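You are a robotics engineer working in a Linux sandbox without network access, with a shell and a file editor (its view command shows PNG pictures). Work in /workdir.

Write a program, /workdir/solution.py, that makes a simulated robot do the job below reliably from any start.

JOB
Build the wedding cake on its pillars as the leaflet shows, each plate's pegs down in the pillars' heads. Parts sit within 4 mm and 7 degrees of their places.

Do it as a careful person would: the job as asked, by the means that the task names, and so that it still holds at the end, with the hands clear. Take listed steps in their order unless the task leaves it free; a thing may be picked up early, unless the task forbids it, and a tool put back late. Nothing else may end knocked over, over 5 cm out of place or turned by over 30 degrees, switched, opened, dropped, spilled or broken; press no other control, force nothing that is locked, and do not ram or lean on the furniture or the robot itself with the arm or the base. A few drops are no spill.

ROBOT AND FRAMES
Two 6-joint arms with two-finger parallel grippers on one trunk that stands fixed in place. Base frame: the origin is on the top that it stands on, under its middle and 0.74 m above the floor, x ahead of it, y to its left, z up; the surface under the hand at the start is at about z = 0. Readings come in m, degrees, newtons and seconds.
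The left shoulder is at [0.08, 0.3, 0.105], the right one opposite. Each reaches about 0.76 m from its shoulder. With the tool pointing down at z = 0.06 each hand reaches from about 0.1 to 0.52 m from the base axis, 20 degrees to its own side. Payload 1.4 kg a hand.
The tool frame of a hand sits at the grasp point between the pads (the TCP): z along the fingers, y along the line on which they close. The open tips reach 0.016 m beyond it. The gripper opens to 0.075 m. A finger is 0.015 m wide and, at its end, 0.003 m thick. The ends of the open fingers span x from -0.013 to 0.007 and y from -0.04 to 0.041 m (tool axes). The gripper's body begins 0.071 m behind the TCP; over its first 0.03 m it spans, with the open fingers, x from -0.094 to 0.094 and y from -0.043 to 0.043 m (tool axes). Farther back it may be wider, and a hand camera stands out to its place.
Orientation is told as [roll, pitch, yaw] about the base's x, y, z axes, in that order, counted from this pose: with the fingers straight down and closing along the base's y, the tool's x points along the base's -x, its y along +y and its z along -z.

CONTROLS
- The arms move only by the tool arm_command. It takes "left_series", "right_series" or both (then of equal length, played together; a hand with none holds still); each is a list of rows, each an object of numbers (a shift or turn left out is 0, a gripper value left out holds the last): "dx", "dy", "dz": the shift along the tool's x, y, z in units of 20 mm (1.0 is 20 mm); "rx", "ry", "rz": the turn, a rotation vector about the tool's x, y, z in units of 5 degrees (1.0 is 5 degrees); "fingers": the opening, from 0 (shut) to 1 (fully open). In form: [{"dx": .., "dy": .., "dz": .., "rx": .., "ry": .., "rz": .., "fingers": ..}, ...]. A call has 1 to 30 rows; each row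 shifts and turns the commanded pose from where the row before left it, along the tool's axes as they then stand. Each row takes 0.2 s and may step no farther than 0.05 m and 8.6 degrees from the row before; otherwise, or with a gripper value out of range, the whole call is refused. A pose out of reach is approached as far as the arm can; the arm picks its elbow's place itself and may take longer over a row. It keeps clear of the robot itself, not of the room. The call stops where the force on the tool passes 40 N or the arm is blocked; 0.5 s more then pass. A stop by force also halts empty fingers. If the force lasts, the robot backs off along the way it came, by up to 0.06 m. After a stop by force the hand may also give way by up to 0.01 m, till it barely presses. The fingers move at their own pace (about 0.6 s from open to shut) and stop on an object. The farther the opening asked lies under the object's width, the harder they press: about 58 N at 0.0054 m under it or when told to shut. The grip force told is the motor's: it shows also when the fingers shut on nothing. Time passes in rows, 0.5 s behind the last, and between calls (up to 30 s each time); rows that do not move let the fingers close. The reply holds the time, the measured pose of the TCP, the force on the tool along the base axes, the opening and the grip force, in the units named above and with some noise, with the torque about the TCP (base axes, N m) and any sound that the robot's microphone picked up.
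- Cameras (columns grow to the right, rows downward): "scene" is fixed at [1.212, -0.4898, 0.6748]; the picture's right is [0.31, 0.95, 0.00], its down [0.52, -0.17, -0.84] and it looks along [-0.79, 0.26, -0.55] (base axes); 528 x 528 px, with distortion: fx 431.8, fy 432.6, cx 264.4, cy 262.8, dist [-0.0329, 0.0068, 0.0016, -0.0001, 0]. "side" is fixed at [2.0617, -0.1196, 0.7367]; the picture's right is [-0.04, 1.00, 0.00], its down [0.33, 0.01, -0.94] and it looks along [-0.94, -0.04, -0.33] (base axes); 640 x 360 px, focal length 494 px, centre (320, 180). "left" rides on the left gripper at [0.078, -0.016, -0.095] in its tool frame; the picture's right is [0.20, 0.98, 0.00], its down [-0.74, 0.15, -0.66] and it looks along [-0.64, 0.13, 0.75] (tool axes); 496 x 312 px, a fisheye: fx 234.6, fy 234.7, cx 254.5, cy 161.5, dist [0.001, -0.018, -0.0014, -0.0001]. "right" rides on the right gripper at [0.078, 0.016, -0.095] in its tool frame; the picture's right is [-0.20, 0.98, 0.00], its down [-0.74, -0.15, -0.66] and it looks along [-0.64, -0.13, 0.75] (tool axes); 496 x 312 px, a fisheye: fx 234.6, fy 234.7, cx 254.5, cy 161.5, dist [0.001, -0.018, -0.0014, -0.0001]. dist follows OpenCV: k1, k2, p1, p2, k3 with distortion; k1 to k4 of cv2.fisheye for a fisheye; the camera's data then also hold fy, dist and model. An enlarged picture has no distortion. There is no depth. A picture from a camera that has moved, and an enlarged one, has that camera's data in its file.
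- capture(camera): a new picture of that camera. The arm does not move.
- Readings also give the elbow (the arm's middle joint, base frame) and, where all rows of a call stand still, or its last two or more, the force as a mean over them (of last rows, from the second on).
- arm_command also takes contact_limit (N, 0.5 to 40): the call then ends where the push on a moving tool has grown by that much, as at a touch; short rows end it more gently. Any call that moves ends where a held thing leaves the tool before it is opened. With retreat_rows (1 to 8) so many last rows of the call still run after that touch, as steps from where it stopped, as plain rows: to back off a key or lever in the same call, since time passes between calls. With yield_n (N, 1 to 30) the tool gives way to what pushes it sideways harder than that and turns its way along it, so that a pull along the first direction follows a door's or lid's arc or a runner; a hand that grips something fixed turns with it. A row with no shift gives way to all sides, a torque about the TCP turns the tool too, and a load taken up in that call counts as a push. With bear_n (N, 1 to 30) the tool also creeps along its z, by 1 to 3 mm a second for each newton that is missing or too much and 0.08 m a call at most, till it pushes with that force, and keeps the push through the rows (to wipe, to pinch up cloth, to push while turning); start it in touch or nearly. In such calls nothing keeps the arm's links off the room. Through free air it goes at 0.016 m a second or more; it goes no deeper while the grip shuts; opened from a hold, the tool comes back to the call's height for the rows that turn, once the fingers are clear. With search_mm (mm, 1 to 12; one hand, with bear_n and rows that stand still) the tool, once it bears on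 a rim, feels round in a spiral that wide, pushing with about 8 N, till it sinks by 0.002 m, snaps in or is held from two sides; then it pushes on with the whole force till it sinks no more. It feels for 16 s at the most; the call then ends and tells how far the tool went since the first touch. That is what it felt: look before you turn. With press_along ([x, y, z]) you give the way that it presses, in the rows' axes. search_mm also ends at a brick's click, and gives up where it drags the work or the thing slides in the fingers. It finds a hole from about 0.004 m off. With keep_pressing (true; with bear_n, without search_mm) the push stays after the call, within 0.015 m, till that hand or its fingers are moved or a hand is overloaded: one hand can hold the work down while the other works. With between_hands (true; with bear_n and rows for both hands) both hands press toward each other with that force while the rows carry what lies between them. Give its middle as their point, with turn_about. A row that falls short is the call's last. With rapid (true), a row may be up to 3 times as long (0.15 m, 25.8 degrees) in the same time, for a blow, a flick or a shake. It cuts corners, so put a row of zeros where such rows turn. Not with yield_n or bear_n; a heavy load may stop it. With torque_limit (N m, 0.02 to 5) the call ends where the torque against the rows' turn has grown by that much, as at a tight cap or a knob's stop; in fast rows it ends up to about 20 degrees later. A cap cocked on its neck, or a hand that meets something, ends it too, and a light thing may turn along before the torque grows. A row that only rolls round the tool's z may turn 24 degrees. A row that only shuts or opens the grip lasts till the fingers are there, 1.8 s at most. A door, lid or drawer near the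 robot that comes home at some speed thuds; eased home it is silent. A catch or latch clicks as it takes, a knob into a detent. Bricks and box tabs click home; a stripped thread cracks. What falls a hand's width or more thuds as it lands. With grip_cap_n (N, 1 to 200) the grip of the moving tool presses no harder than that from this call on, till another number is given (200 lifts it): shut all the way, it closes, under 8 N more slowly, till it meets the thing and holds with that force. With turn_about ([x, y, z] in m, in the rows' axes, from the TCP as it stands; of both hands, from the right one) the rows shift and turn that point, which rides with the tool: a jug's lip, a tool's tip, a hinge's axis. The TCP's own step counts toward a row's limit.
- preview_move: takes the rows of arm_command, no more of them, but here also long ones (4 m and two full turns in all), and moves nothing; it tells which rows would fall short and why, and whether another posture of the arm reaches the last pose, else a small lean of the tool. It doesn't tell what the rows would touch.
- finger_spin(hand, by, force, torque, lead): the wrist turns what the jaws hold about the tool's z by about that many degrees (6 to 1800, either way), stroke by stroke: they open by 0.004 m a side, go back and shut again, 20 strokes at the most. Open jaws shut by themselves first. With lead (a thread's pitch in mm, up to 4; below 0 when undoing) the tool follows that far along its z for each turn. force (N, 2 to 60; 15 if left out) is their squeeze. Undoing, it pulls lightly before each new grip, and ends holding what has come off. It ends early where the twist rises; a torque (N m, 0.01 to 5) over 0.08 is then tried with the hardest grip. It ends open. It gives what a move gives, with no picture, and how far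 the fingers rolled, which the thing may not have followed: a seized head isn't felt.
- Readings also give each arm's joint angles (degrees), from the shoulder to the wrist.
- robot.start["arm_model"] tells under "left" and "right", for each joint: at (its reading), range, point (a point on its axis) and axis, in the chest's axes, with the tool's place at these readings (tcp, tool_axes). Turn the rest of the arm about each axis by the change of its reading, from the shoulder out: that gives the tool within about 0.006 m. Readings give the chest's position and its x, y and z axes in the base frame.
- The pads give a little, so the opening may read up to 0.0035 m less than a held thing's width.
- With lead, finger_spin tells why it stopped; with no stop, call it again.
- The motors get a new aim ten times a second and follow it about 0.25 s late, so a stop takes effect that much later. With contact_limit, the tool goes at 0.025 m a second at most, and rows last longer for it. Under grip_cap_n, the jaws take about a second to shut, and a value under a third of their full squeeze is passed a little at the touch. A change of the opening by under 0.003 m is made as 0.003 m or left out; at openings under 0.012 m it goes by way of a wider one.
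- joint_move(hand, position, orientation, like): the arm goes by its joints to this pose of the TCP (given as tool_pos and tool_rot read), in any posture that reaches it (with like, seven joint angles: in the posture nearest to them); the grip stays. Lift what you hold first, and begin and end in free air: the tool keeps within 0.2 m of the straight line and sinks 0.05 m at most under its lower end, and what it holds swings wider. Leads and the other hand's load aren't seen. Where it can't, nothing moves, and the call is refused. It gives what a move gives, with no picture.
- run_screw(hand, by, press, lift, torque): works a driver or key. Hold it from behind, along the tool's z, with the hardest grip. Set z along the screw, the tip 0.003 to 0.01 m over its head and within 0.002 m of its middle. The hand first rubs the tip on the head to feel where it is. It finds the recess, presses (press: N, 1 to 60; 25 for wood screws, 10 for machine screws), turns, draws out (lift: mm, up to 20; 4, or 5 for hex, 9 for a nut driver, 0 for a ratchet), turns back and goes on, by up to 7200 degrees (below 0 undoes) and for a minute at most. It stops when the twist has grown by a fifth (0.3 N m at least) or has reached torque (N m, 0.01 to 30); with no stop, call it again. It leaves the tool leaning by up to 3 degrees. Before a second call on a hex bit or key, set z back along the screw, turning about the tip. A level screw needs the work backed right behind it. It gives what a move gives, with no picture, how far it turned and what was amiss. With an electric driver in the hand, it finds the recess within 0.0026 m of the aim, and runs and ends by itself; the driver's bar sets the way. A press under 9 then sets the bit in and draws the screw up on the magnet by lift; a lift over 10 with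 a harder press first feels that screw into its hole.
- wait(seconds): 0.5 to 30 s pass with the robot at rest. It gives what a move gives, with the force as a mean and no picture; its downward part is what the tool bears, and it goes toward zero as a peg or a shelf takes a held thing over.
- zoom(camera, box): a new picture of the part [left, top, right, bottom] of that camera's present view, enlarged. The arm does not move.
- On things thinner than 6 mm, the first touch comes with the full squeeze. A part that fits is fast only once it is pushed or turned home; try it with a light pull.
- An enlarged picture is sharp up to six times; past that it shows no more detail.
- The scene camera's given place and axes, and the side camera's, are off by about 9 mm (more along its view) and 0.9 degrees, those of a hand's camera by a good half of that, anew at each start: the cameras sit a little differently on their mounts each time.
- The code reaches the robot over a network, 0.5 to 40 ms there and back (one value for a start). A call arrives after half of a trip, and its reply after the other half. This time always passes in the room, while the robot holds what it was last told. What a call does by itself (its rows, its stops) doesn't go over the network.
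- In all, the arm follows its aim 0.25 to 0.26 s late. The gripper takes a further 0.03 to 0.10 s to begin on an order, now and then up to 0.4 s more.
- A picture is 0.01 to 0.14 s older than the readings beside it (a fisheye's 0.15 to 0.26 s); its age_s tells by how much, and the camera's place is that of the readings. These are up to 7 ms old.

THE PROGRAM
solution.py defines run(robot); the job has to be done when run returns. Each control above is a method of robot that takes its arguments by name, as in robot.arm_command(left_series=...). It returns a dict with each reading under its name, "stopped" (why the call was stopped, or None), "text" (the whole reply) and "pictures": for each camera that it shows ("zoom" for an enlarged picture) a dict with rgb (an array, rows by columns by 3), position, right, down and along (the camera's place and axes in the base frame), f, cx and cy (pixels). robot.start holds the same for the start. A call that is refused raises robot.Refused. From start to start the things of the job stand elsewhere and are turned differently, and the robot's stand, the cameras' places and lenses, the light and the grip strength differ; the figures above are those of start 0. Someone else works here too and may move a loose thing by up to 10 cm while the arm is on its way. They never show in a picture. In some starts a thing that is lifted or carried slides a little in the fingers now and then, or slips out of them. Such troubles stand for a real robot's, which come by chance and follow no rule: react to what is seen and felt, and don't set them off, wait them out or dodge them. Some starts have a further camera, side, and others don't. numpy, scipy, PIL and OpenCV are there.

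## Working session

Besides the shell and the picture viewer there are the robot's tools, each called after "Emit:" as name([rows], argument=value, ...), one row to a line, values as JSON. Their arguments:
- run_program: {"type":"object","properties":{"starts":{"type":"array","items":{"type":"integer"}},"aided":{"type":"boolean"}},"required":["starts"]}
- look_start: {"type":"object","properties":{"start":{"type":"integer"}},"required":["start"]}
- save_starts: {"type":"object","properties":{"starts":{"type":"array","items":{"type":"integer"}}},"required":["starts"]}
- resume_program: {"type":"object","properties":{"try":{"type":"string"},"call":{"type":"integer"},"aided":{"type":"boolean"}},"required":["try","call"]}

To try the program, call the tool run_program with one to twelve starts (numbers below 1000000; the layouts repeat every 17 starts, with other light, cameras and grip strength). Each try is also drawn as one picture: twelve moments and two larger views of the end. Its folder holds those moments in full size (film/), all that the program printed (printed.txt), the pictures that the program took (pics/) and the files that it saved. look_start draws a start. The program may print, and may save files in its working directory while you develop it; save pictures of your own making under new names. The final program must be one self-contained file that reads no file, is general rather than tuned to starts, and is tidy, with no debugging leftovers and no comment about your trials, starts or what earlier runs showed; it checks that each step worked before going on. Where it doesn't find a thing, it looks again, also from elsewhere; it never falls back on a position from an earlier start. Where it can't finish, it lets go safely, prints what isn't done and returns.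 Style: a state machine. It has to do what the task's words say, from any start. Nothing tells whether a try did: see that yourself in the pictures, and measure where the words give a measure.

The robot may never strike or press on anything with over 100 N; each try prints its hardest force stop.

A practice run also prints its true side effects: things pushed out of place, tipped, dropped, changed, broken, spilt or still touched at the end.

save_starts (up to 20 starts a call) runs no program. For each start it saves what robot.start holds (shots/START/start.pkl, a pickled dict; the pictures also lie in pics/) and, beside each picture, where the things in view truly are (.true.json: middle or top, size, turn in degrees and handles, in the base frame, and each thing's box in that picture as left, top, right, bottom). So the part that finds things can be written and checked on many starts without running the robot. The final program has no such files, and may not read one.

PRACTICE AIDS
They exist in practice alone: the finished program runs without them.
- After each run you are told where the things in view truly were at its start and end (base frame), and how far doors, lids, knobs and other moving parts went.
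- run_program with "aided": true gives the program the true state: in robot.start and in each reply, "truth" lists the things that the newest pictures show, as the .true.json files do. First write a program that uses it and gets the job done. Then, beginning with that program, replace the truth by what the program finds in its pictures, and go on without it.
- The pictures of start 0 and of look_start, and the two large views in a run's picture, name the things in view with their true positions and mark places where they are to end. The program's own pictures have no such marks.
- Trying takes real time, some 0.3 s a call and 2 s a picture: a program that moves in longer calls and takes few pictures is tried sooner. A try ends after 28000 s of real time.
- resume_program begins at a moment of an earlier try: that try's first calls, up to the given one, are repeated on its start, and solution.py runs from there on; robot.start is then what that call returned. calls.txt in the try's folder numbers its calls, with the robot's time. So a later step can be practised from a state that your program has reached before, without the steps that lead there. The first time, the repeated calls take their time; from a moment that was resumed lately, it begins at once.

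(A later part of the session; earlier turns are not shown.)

View /tmp/m0.png

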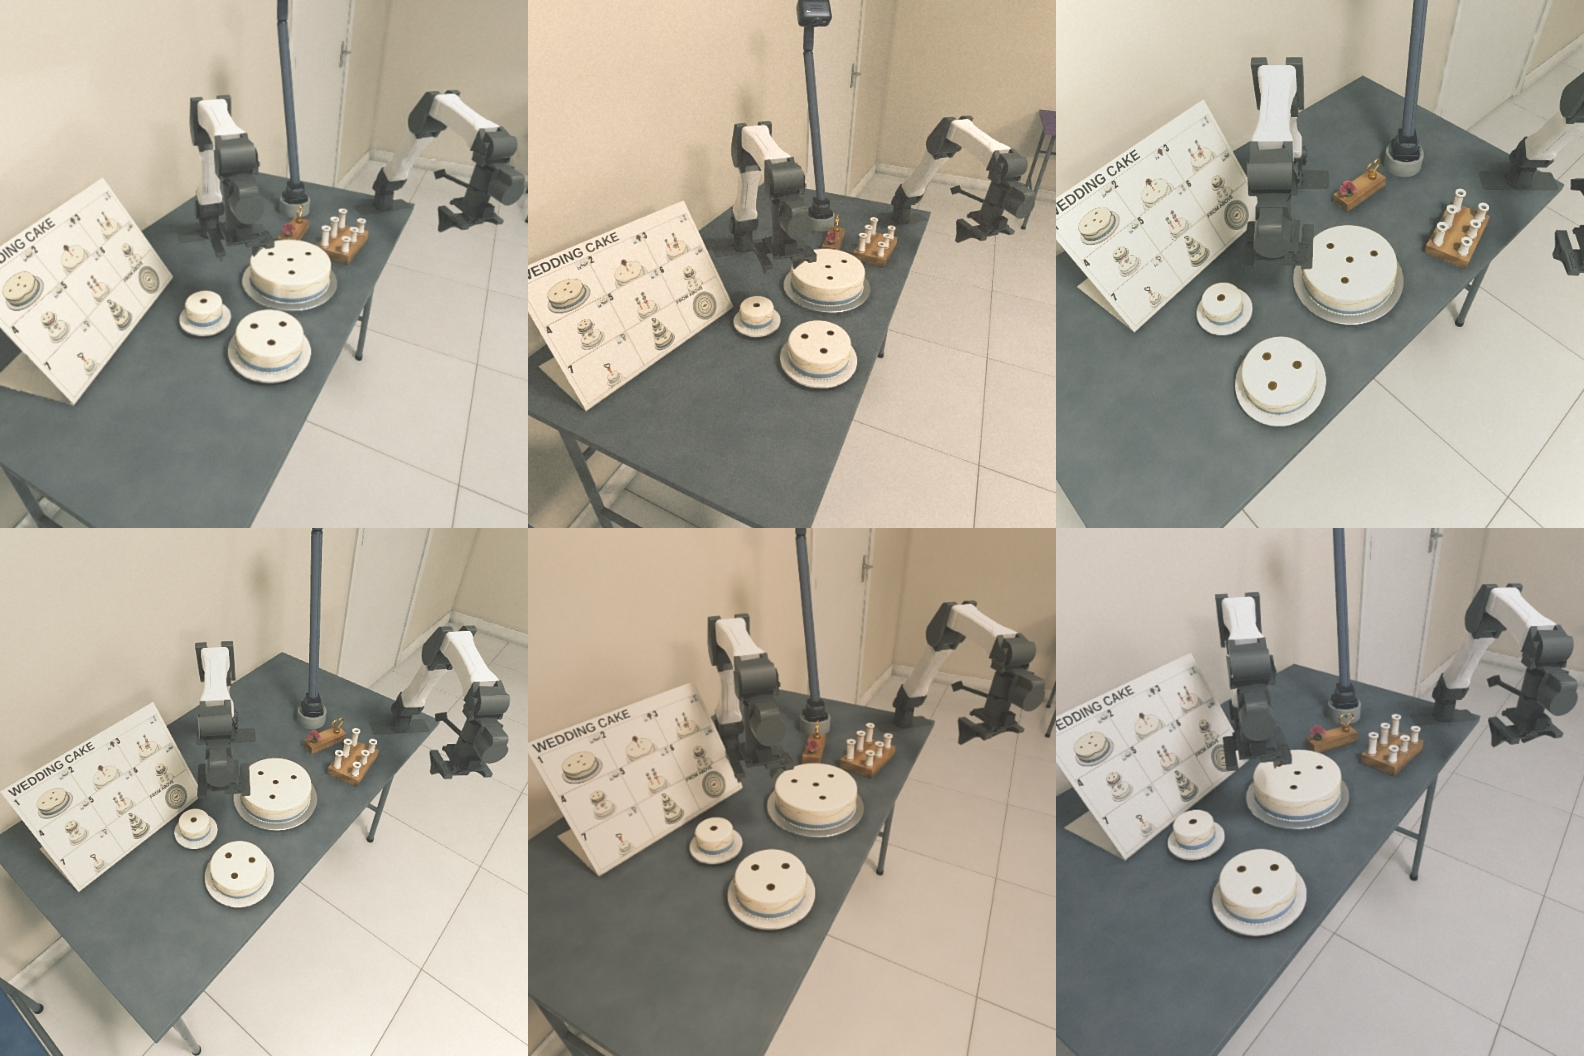

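View /tmp/m1.png

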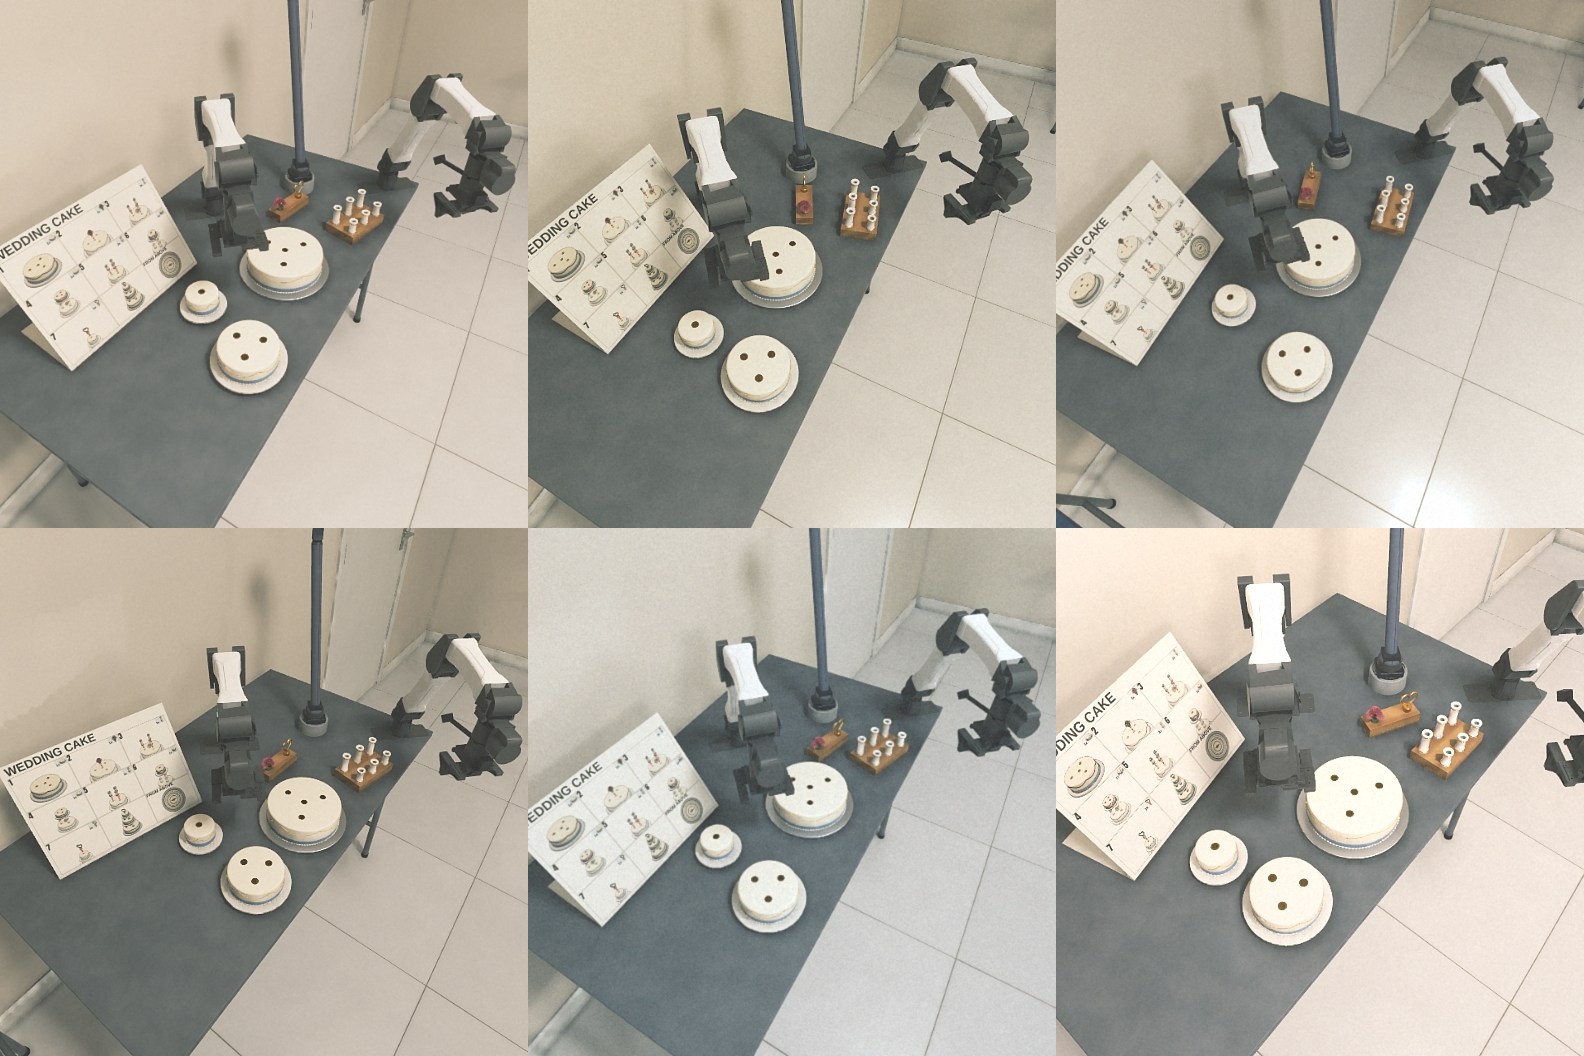

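View /tmp/m2.png

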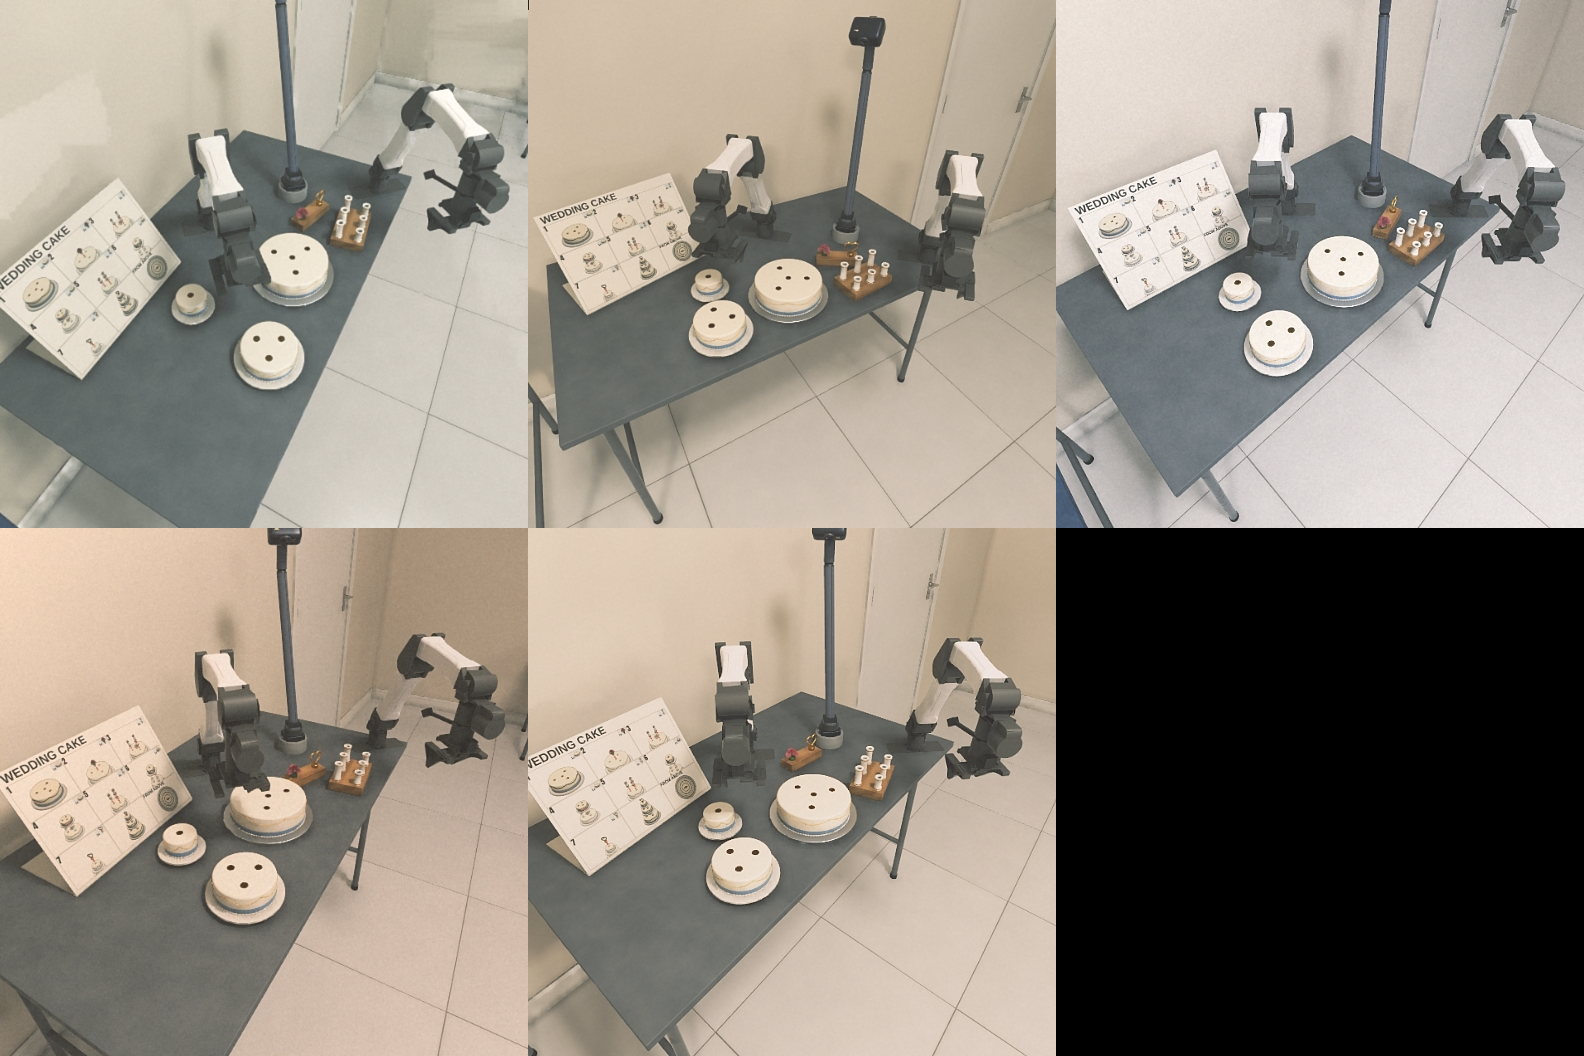

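```bash
cd /workdir; cat > solution.py <<'E'
import numpy as np, json
from PIL import Image
def proj(p,P):
    d=np.array(P)-p['position']
    x,y,z=d@p['right'],d@p['down'],d@p['along']
    return p['cx']+p['f']*x/z, p['cy']+p['f']*y/z
def run(robot):
    s=robot.start
    print(s.get('truth'))
    sc=s['pictures']['scene']
    def z(name,box,cam='scene'):
        r=robot.zoom(camera=cam,box=[int(b) for b in box])
        p=r['pictures']['zoom']
        print(name,{k:(v if k!='rgb' else v.shape) for k,v in p.items()}, list(r.keys()))
        Image.fromarray(p['rgb']).save(name+'.png')
    z('leaf',[0,150,200,350])
    for i,(x,y) in enumerate([(0,190),(50,175),(100,160),(10,240),(60,220),(110,200),(30,270)]):
        z('leaf%d'%i,[x,y,x+88,y+88])
    for t in s['truth']['things'] if isinstance(s['truth'],dict) else s['truth']:
        if t['name'] in ('bottom cake tier','middle cake tier','top cake tier','pillar block','trimmings block'):
            u,v=proj(sc,t['centre'])
            z(t['name'].replace(' ','_'),[u-44,v-44,u+44,v+44])
E
```

```text
(no output)
```

Emit:
run_program(starts=[13], aided=true)

```text
start 13: the program ran to its end; ended at 3 s after 13 calls; force stops 0; side effects: none; picture: runs/002_start13/film.png
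truly, at the start (base frame, m): bottom cake tier middle [0.382, -0.122, 0.036], turned 134.0 degrees; middle cake tier middle [0.58, -0.257, 0.034], turned 139.0 degrees; top cake tier middle [0.426, -0.36, 0.031], turned 136.0 degrees; tall cake pillar middle [0.29, 0.031, 0.048], turned -40.0 degrees; tall cake pillar middle [0.244, 0.069, 0.048], turned -40.0 degrees; tall cake pillar middle [0.198, 0.108, 0.048], turned -40.0 degrees; short cake pillar middle [0.328, 0.077, 0.04], turned -40.0 degrees; short cake pillar middle [0.282, 0.115, 0.04], turned -40.0 degrees; short cake pillar middle [0.236, 0.154, 0.04], turned -40.0 degrees; rose posy middle [0.178, -0.05, 0.04], turned -78.0 degrees; heart topper middle [0.159, 0.038, 0.048], turned 102.0 degrees; pillar block middle [0.263, 0.092, 0.016], turned 140.0 degrees; leaflet middle [0.386, -0.644, 0.133], turned 151.0 degrees; trimmings block middle [0.169, -0.006, 0.016], turned 102.0 degrees
truly, at the end (base frame, m): bottom cake tier middle [0.382, -0.122, 0.036], turned 134.0 degrees; middle cake tier middle [0.58, -0.257, 0.034], turned 139.0 degrees; top cake tier middle [0.426, -0.36, 0.031], turned 136.0 degrees; tall cake pillar middle [0.29, 0.031, 0.048], turned -40.0 degrees; tall cake pillar middle [0.244, 0.069, 0.048], turned -40.0 degrees; tall cake pillar middle [0.198, 0.108, 0.048], turned -40.0 degrees; short cake pillar middle [0.328, 0.077, 0.04], turned -40.0 degrees; short cake pillar middle [0.282, 0.115, 0.04], turned -40.0 degrees; short cake pillar middle [0.236, 0.154, 0.04], turned -40.0 degrees; rose posy middle [0.178, -0.05, 0.04], turned -78.0 degrees; heart topper middle [0.159, 0.038, 0.048], turned 102.0 degrees; pillar block middle [0.263, 0.092, 0.016], turned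 140.0 degrees; leaflet middle [0.386, -0.644, 0.133], turned 151.0 degrees; trimmings block middle [0.169, -0.006, 0.016], turned 102.0 degrees
 array([1.1966, 0.0914, 0.7601]), 'right': array([-0.2555,  0.9668,  0.    ]), 'down': array([ 0.5891,  0.1557, -0.7929]), 'along': array([-0.7666, -0.2026, -0.6093]), 'f': 2160.0, 'cx': 922.0, 'cy': 376.9, 'age_s': 0.094, 'rgb': (528, 528, 3)} ['stopped', 'text', '5.93 times; it has an f, cx and cy of its own', 'truth', 'pictures']
leaf6 {'position': array([1.1966, 0.0914, 0.7601]), 'right': array([-0.2555,  0.9668,  0.    ]), 'down': array([ 0.5891,  0.1557, -0.7929]), 'along': array([-0.7666, -0.2026, -0.6093]), 'f': 2126.2, 'cx': 1387.0, 'cy': -37.0, 'age_s': 0.095, 'rgb': (528, 528, 3)} ['stopped', 'text', '5.84 times; it has an f, cx and cy of its own', 'truth', 'pictures']
bottom_cake_tier {'position': array([1.1966, 0.0914, 0.7601]), 'right': array([-0.2555,  0.9668,  0.    ]), 'down': array([ 0.5891,  0.1557, -0.7929]), 'along': array([-0.7666, -0.2026, -0.6093]), 'f': 2184.4, 'cx': 266.4, 'cy': 148.8, 'age_s': 0.039, 'rgb': (528, 528, 3)} ['stopped', 'text', '6.00 times; it has an f, cx and cy of its own', 'truth', 'pictures']
middle_cake_tier {'position': array([1.1966, 0.0914, 0.7601]), 'right': array([-0.2555,  0.9668,  0.    ]), 'down': array([ 0.5891,  0.1557, -0.7929]), 'along': array([-0.7666, -0.2026, -0.6093]), 'f': 2174.1, 'cx': 661.8, 'cy': -83.6, 'age_s': 0.05, 'rgb': (528, 528, 3)} ['stopped', 'text', '5.97 times; it has an f, cx and cy of its own', 'truth', 'pictures']
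top_cake_tier {'position': array([1.1966, 0.0914, 0.7601]), 'right': array([-0.2555,  0.9668,  0.    ]), 'down': array([ 0.5891,  0.1557, -0.7929]), 'along': array([-0.7666, -0.2026, -0.6093]), 'f': 2172.1, 'cx': 733.0, 'cy': 161.6, 'age_s': 0.05, 'rgb': (528, 528, 3)} ['stopped', 'text', '5.96 times; it has an f, cx and cy of its own', 'truth', 'pictures']
pillar_block {'position': array([1.1966, 0.0914, 0.7601]), 'right': array([-0.2555,  0.9668,  0.    ]), 'down': array([ 0.5891,  0.1557, -0.7929]), 'along': array([-0.7666, -0.2026, -0.6093]), 'f': 2172.1, 'cx': -176.4, 'cy': 191.3, 'age_s': 0.071, 'rgb': (528, 528, 3)} ['stopped', 'text', '5.96 times; it has an f, cx and cy of its own', 'truth', 'pictures']
trimmings_block {'position': array([1.1966, 0.0914, 0.7601]), 'right': array([-0.2555,  0.9668,  0.    ]), 'down': array([ 0.5891,  0.1557, -0.7929]), 'along': array([-0.7666, -0.2026, -0.6093]), 'f': 2176.2, 'cx': -27.4, 'cy': 323.0, 'age_s': 0.082, 'rgb': (528, 528, 3)} ['stopped', 'text', '5.98 times; it has an f, cx and cy of its own', 'truth', 'pictures']
```

```bash
cd /workdir; ls -R runs | head -80; head -c 3000 runs/002_start13/printed.txt; cat > /tmp/mont.py <<'E'
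import sys
from PIL import Image
out=sys.argv[1]; n=int(sys.argv[2]); fs=sys.argv[3:]
ims=[Image.open(f).convert('RGB') for f in fs]
w=max(i.width for i in ims); h=max(i.height for i in ims)
W=Image.new('RGB',(w*n,h*((len(ims)+n-1)//n)))
for j,im in enumerate(ims): W.paste(im,((j%n)*w,(j//n)*h))
W.save(out)
E
cd runs/002_start13; python3 /tmp/mont.py /tmp/a.png 3 leaf.png leaf[0-4].png;  python3 /tmp/mont.py /tmp/b.png 3 leaf5.png *tier.png *block.png
```

```text
runs:
002_start13

runs/002_start13:
bottom_cake_tier.png
calls.txt
film
film.png
leaf.png
leaf0.png
leaf1.png
leaf2.png
leaf3.png
leaf4.png
leaf5.png
leaf6.png
middle_cake_tier.png
pics
pillar_block.png
printed.txt
solution.py
top_cake_tier.png
trimmings_block.png

runs/002_start13/film:
00_0s.png
01_0s.png
02_0s.png
03_0s.png
04_0s.png
05_0s.png
06_3s.png
07_3s.png
08_3s.png
09_3s.png
10_3s.png
11_3s.png

runs/002_start13/pics:
000_left.json
000_left.png
000_right.json
000_right.png
000_scene.json
000_scene.png
000_side.json
000_side.png
001_zoom.json
001_zoom.png
002_zoom.json
002_zoom.png
003_zoom.json
003_zoom.png
004_zoom.json
004_zoom.png
005_zoom.json
005_zoom.png
006_zoom.json
006_zoom.png
007_zoom.json
007_zoom.png
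008_zoom.json
008_zoom.png
009_zoom.json
009_zoom.png
010_zoom.json
010_zoom.png
011_zoom.json
011_zoom.png
012_zoom.json
012_zoom.png
013_zoom.json
013_zoom.png
[{'name': 'bottom cake tier', 'centre': [0.382, -0.122, 0.036], 'size': [0.244, 0.244, 0.072], 'yaw': 134.0, 'tilt': 0, 'foot_top_z': [0.0, 0.072]}, {'name': 'middle cake tier', 'centre': [0.58, -0.257, 0.034], 'size': [0.172, 0.172, 0.067], 'yaw': 139.0, 'tilt': 0, 'foot_top_z': [0.0, 0.067]}, {'name': 'top cake tier', 'centre': [0.426, -0.36, 0.031], 'size': [0.116, 0.116, 0.062], 'yaw': 136.0, 'tilt': 0, 'foot_top_z': [0.0, 0.062]}, {'name': 'tall cake pillar', 'centre': [0.29, 0.031, 0.048], 'size': [0.024, 0.024, 0.078], 'yaw': -40.0, 'tilt': 0, 'foot_top_z': [0.009, 0.087]}, {'name': 'tall cake pillar', 'centre': [0.244, 0.069, 0.048], 'size': [0.024, 0.024, 0.078], 'yaw': -40.0, 'tilt': 0, 'foot_top_z': [0.009, 0.087]}, {'name': 'tall cake pillar', 'centre': [0.198, 0.108, 0.048], 'size': [0.024, 0.024, 0.078], 'yaw': -40.0, 'tilt': 0, 'foot_top_z': [0.009, 0.087]}, {'name': 'short cake pillar', 'centre': [0.328, 0.077, 0.04], 'size': [0.024, 0.024, 0.062], 'yaw': -40.0, 'tilt': 0, 'foot_top_z': [0.009, 0.071]}, {'name': 'short cake pillar', 'centre': [0.282, 0.115, 0.04], 'size': [0.024, 0.024, 0.062], 'yaw': -40.0, 'tilt': 0, 'foot_top_z': [0.009, 0.071]}, {'name': 'short cake pillar', 'centre': [0.236, 0.154, 0.04], 'size': [0.024, 0.024, 0.062], 'yaw': -40.0, 'tilt': 0, 'foot_top_z': [0.009, 0.071]}, {'name': 'rose posy', 'centre': [0.178, -0.05, 0.04], 'size': [0.044, 0.044, 0.061], 'yaw': -78.0, 'tilt': 0, 'foot_top_z': [0.009, 0.07]}, {'name': 'heart topper', 'centre': [0.159, 0.038, 0.048], 'size': [0.05, 0.022, 0.077], 'yaw': 102.0, 'tilt': 0, 'foot_top_z': [0.009, 0.086]}, {'name': 'pillar block',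 'centre': [0.263, 0.092, 0.016], 'size': [0.16, 0.1, 0.031], 'yaw': 140.0, 'tilt': 0, 'foot_top_z': [0.0, 0.031]}, {'name': 'leaflet', 'centre': [0.386, -0.644, 0.133], 'size': [0.42, 0.193, 0.265], 'yaw': 151.0, 'tilt': 0, 'foot_top_z': [0.0, 0.265]}, {'name': 'trimmings block', 'centre': [0.169, -0.006, 0.016], 'size': [0.14, 0.05, 0.031], 'yaw': 102.0, 'tilt': 0, 'foot_top_z': [0.0, 0.031]}]
leaf {'position': array([1.1966, 0.0914, 0.7601]), 'right': array([-0.2555,  0.9668,  0.    ]), 'down': array([ 0.5891,  0.1557, -0.7929]), 'along': array([-0.7666, -0.2026, -0.6093]), 'f': 937.4, 'cx': 693.8, 'cy': 298.8, 'age_s': 0.096, 'rgb': (528, 528, 3)} ['stopped', 'text', '2.57 times; it has an f, cx and cy of its own', 'truth', 'pictures']
leaf0 {'position': array([1.1966, 0.0914, 0.7601]), 'right': array([-0.2555,  0.9668,  0.    ]), 'down': array([ 0.5891,  0.1557, -0.7929]), 'along': array([-0.7666, -0.2026, -0.6093]), 'f': 2103.1, 'cx': 1553.7, 'cy': 434.9, 'age_s': 0.097, 'rgb': (528, 528, 3)} ['stopped', 'text', '5.77 times; it has an f, cx and cy of its own', 'truth', 'pictures']
leaf1 {'position': array([1.1966, 0.0914, 0.7601]), 'right': array([-0.2555,  0.9668,  0.    ]), 'down': array([ 0.5891,  0.1557, -0.7929]), 'along': array([-0.7666, -0.2026, -0.6093]), 'f': 2128.2, 'cx': 1269.4, 'cy': 523.6, 'age_s': 0.071, 'rgb': (528, 
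```

View /tmp/a.png

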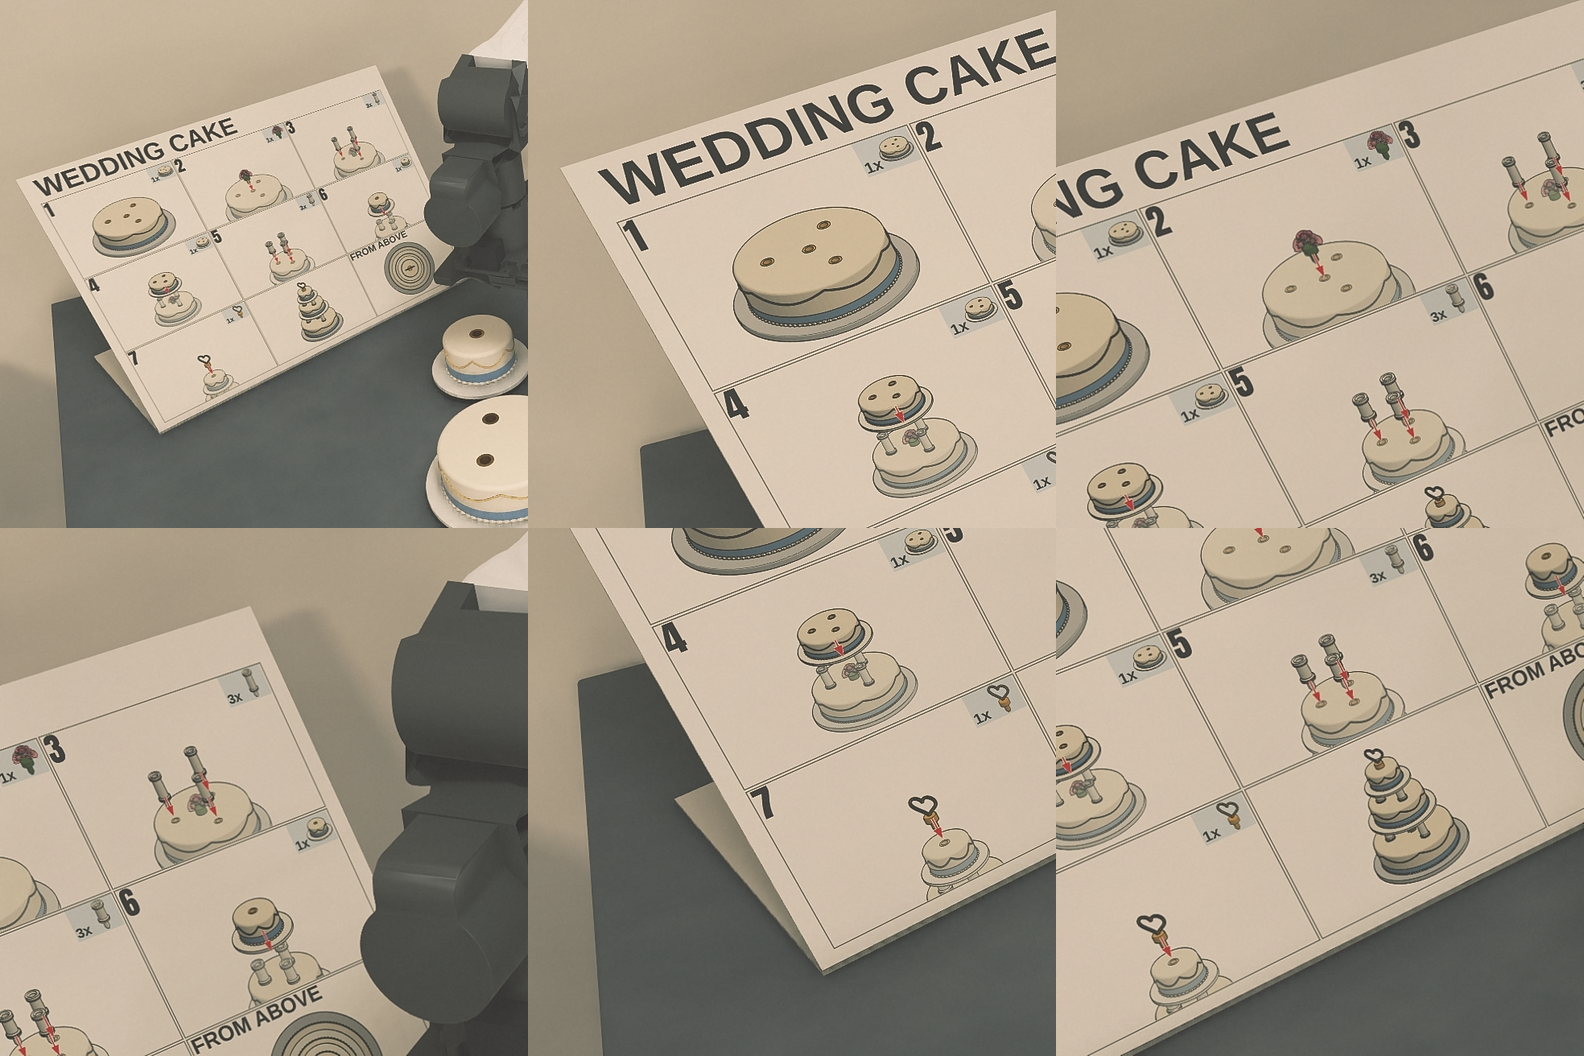

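View /tmp/b.png

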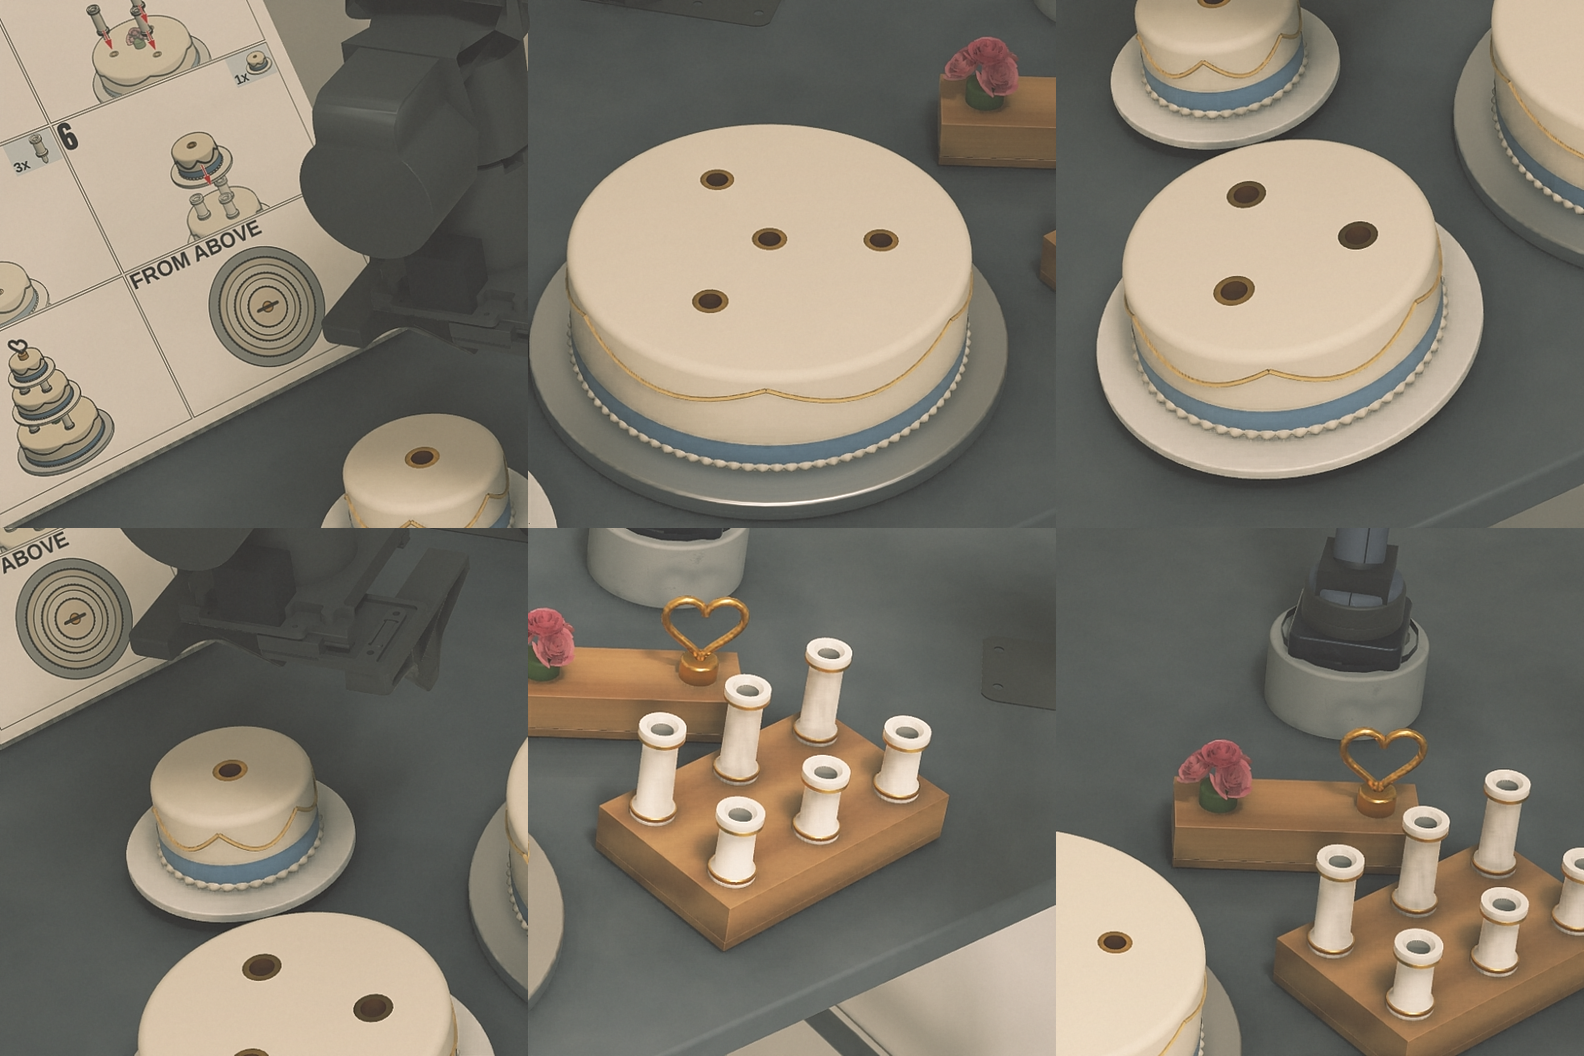

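Emit:
look_start(start=11)

```text
time: 0.0
left_tool_pos: [0.3996, 0.2976, 0.1153]
left_tool_rot: [-0.2, -0.4, 0.0]
left_force: [0.2, -0.1, 0.6]
left_torque: [-0.01, -0.02, -0.03]
left_grip_width: 0.0752
left_finger_force: 0.2
left_joint angles: [0.3, 24.6, 0.0, 76.7, 78.3, 89.8, 0.3]
left_elbow: [0.19, 0.2991, 0.3451]
right_tool_pos: [0.3966, -0.2983, 0.1315]
right_tool_rot: [0.1, 0.3, -0.2]
right_force: [1.4, 0.2, 0.7]
right_torque: [0.0, -0.01, -0.01]
right_grip_width: 0.0752
right_finger_force: 0.1
right_joint angles: [0.2, 24.9, 0.0, 72.7, 82.6, 89.9, 0.4]
right_elbow: [0.1911, -0.3, 0.3452]
chest position: [0.0, -0.0001, 0.1048]
chest axes: [[1.0, 0.0, 0.0], [0.0, 1.0, 0.0], [0.0, 0.0, 1.0]]
pictures: runs/003_start11/pics/000_scene.png, runs/003_start11/pics/000_right.png, runs/003_start11/pics/000_left.png, runs/003_start11/pics/000_side.png
```

View /workdir/runs/002_start13/film.png

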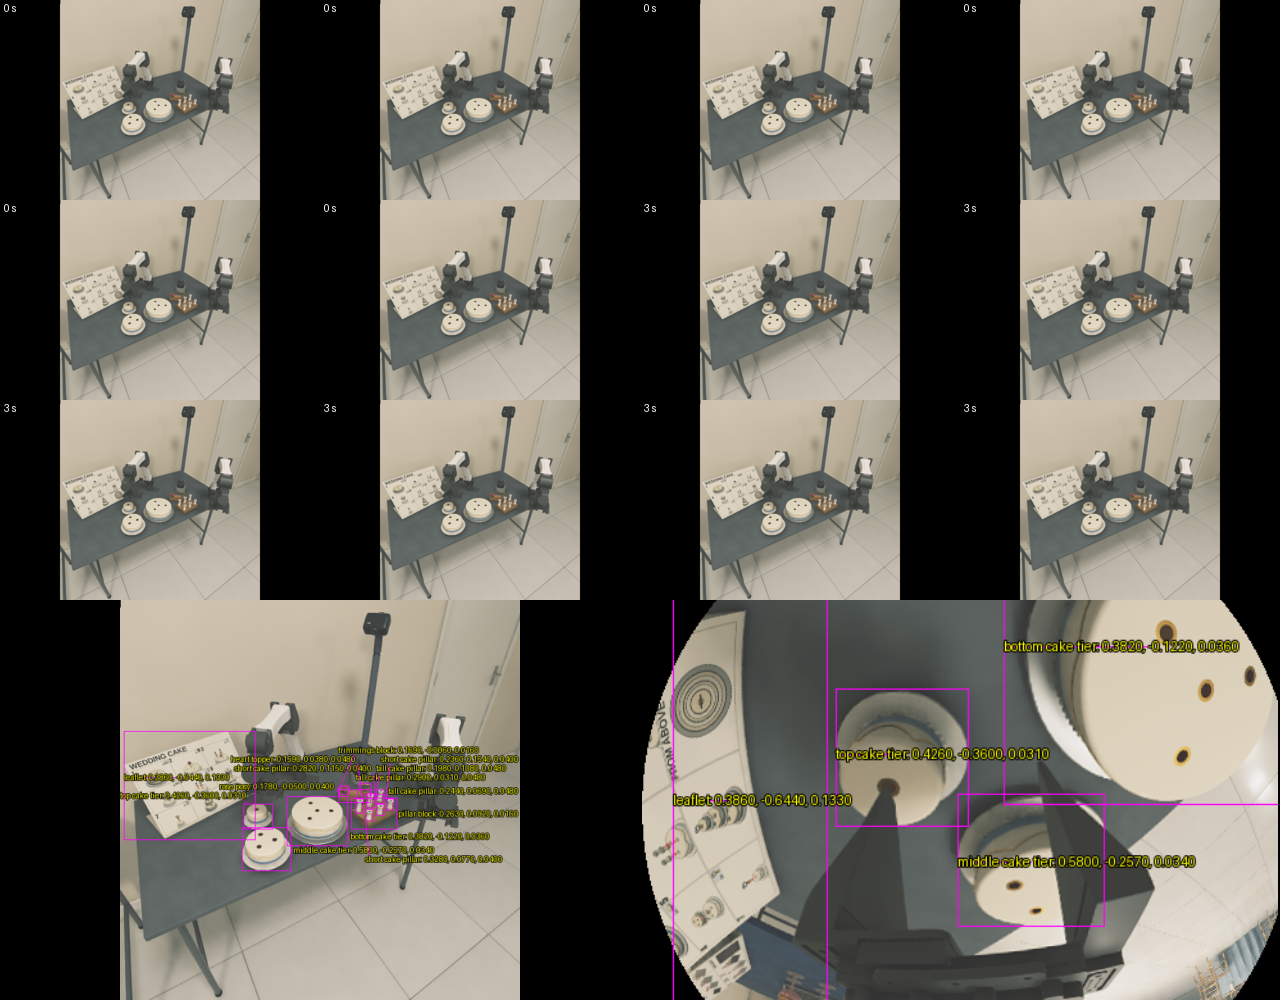

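```bash
cd /workdir; python3 /tmp/mont.py /tmp/a.png 2 runs/003_start11/pics/000_scene.png runs/003_start11/pics/000_side.png runs/003_start11/pics/000_right.png runs/003_start11/pics/000_left.png; cat runs/002_start13/calls.txt; which gcc g++ cc; python3 -c "import mujoco" ; pip list 2>/dev/null
```

```text
1 0.1 s zoom
2 0.2 s zoom
3 0.5 s zoom
4 0.7 s zoom
5 0.9 s zoom
6 1.1 s zoom
7 1.3 s zoom
8 1.5 s zoom
9 1.7 s zoom
10 1.9 s zoom
11 2.1 s zoom
12 2.4 s zoom
13 2.6 s zoomwhich: no gcc in (/usr/local/sbin:/usr/local/bin:/usr/sbin:/usr/bin:/sbin:/bin)
which: no g++ in (/usr/local/sbin:/usr/local/bin:/usr/sbin:/usr/bin:/sbin:/bin)
which: no cc in (/usr/local/sbin:/usr/local/bin:/usr/sbin:/usr/bin:/sbin:/bin)
```

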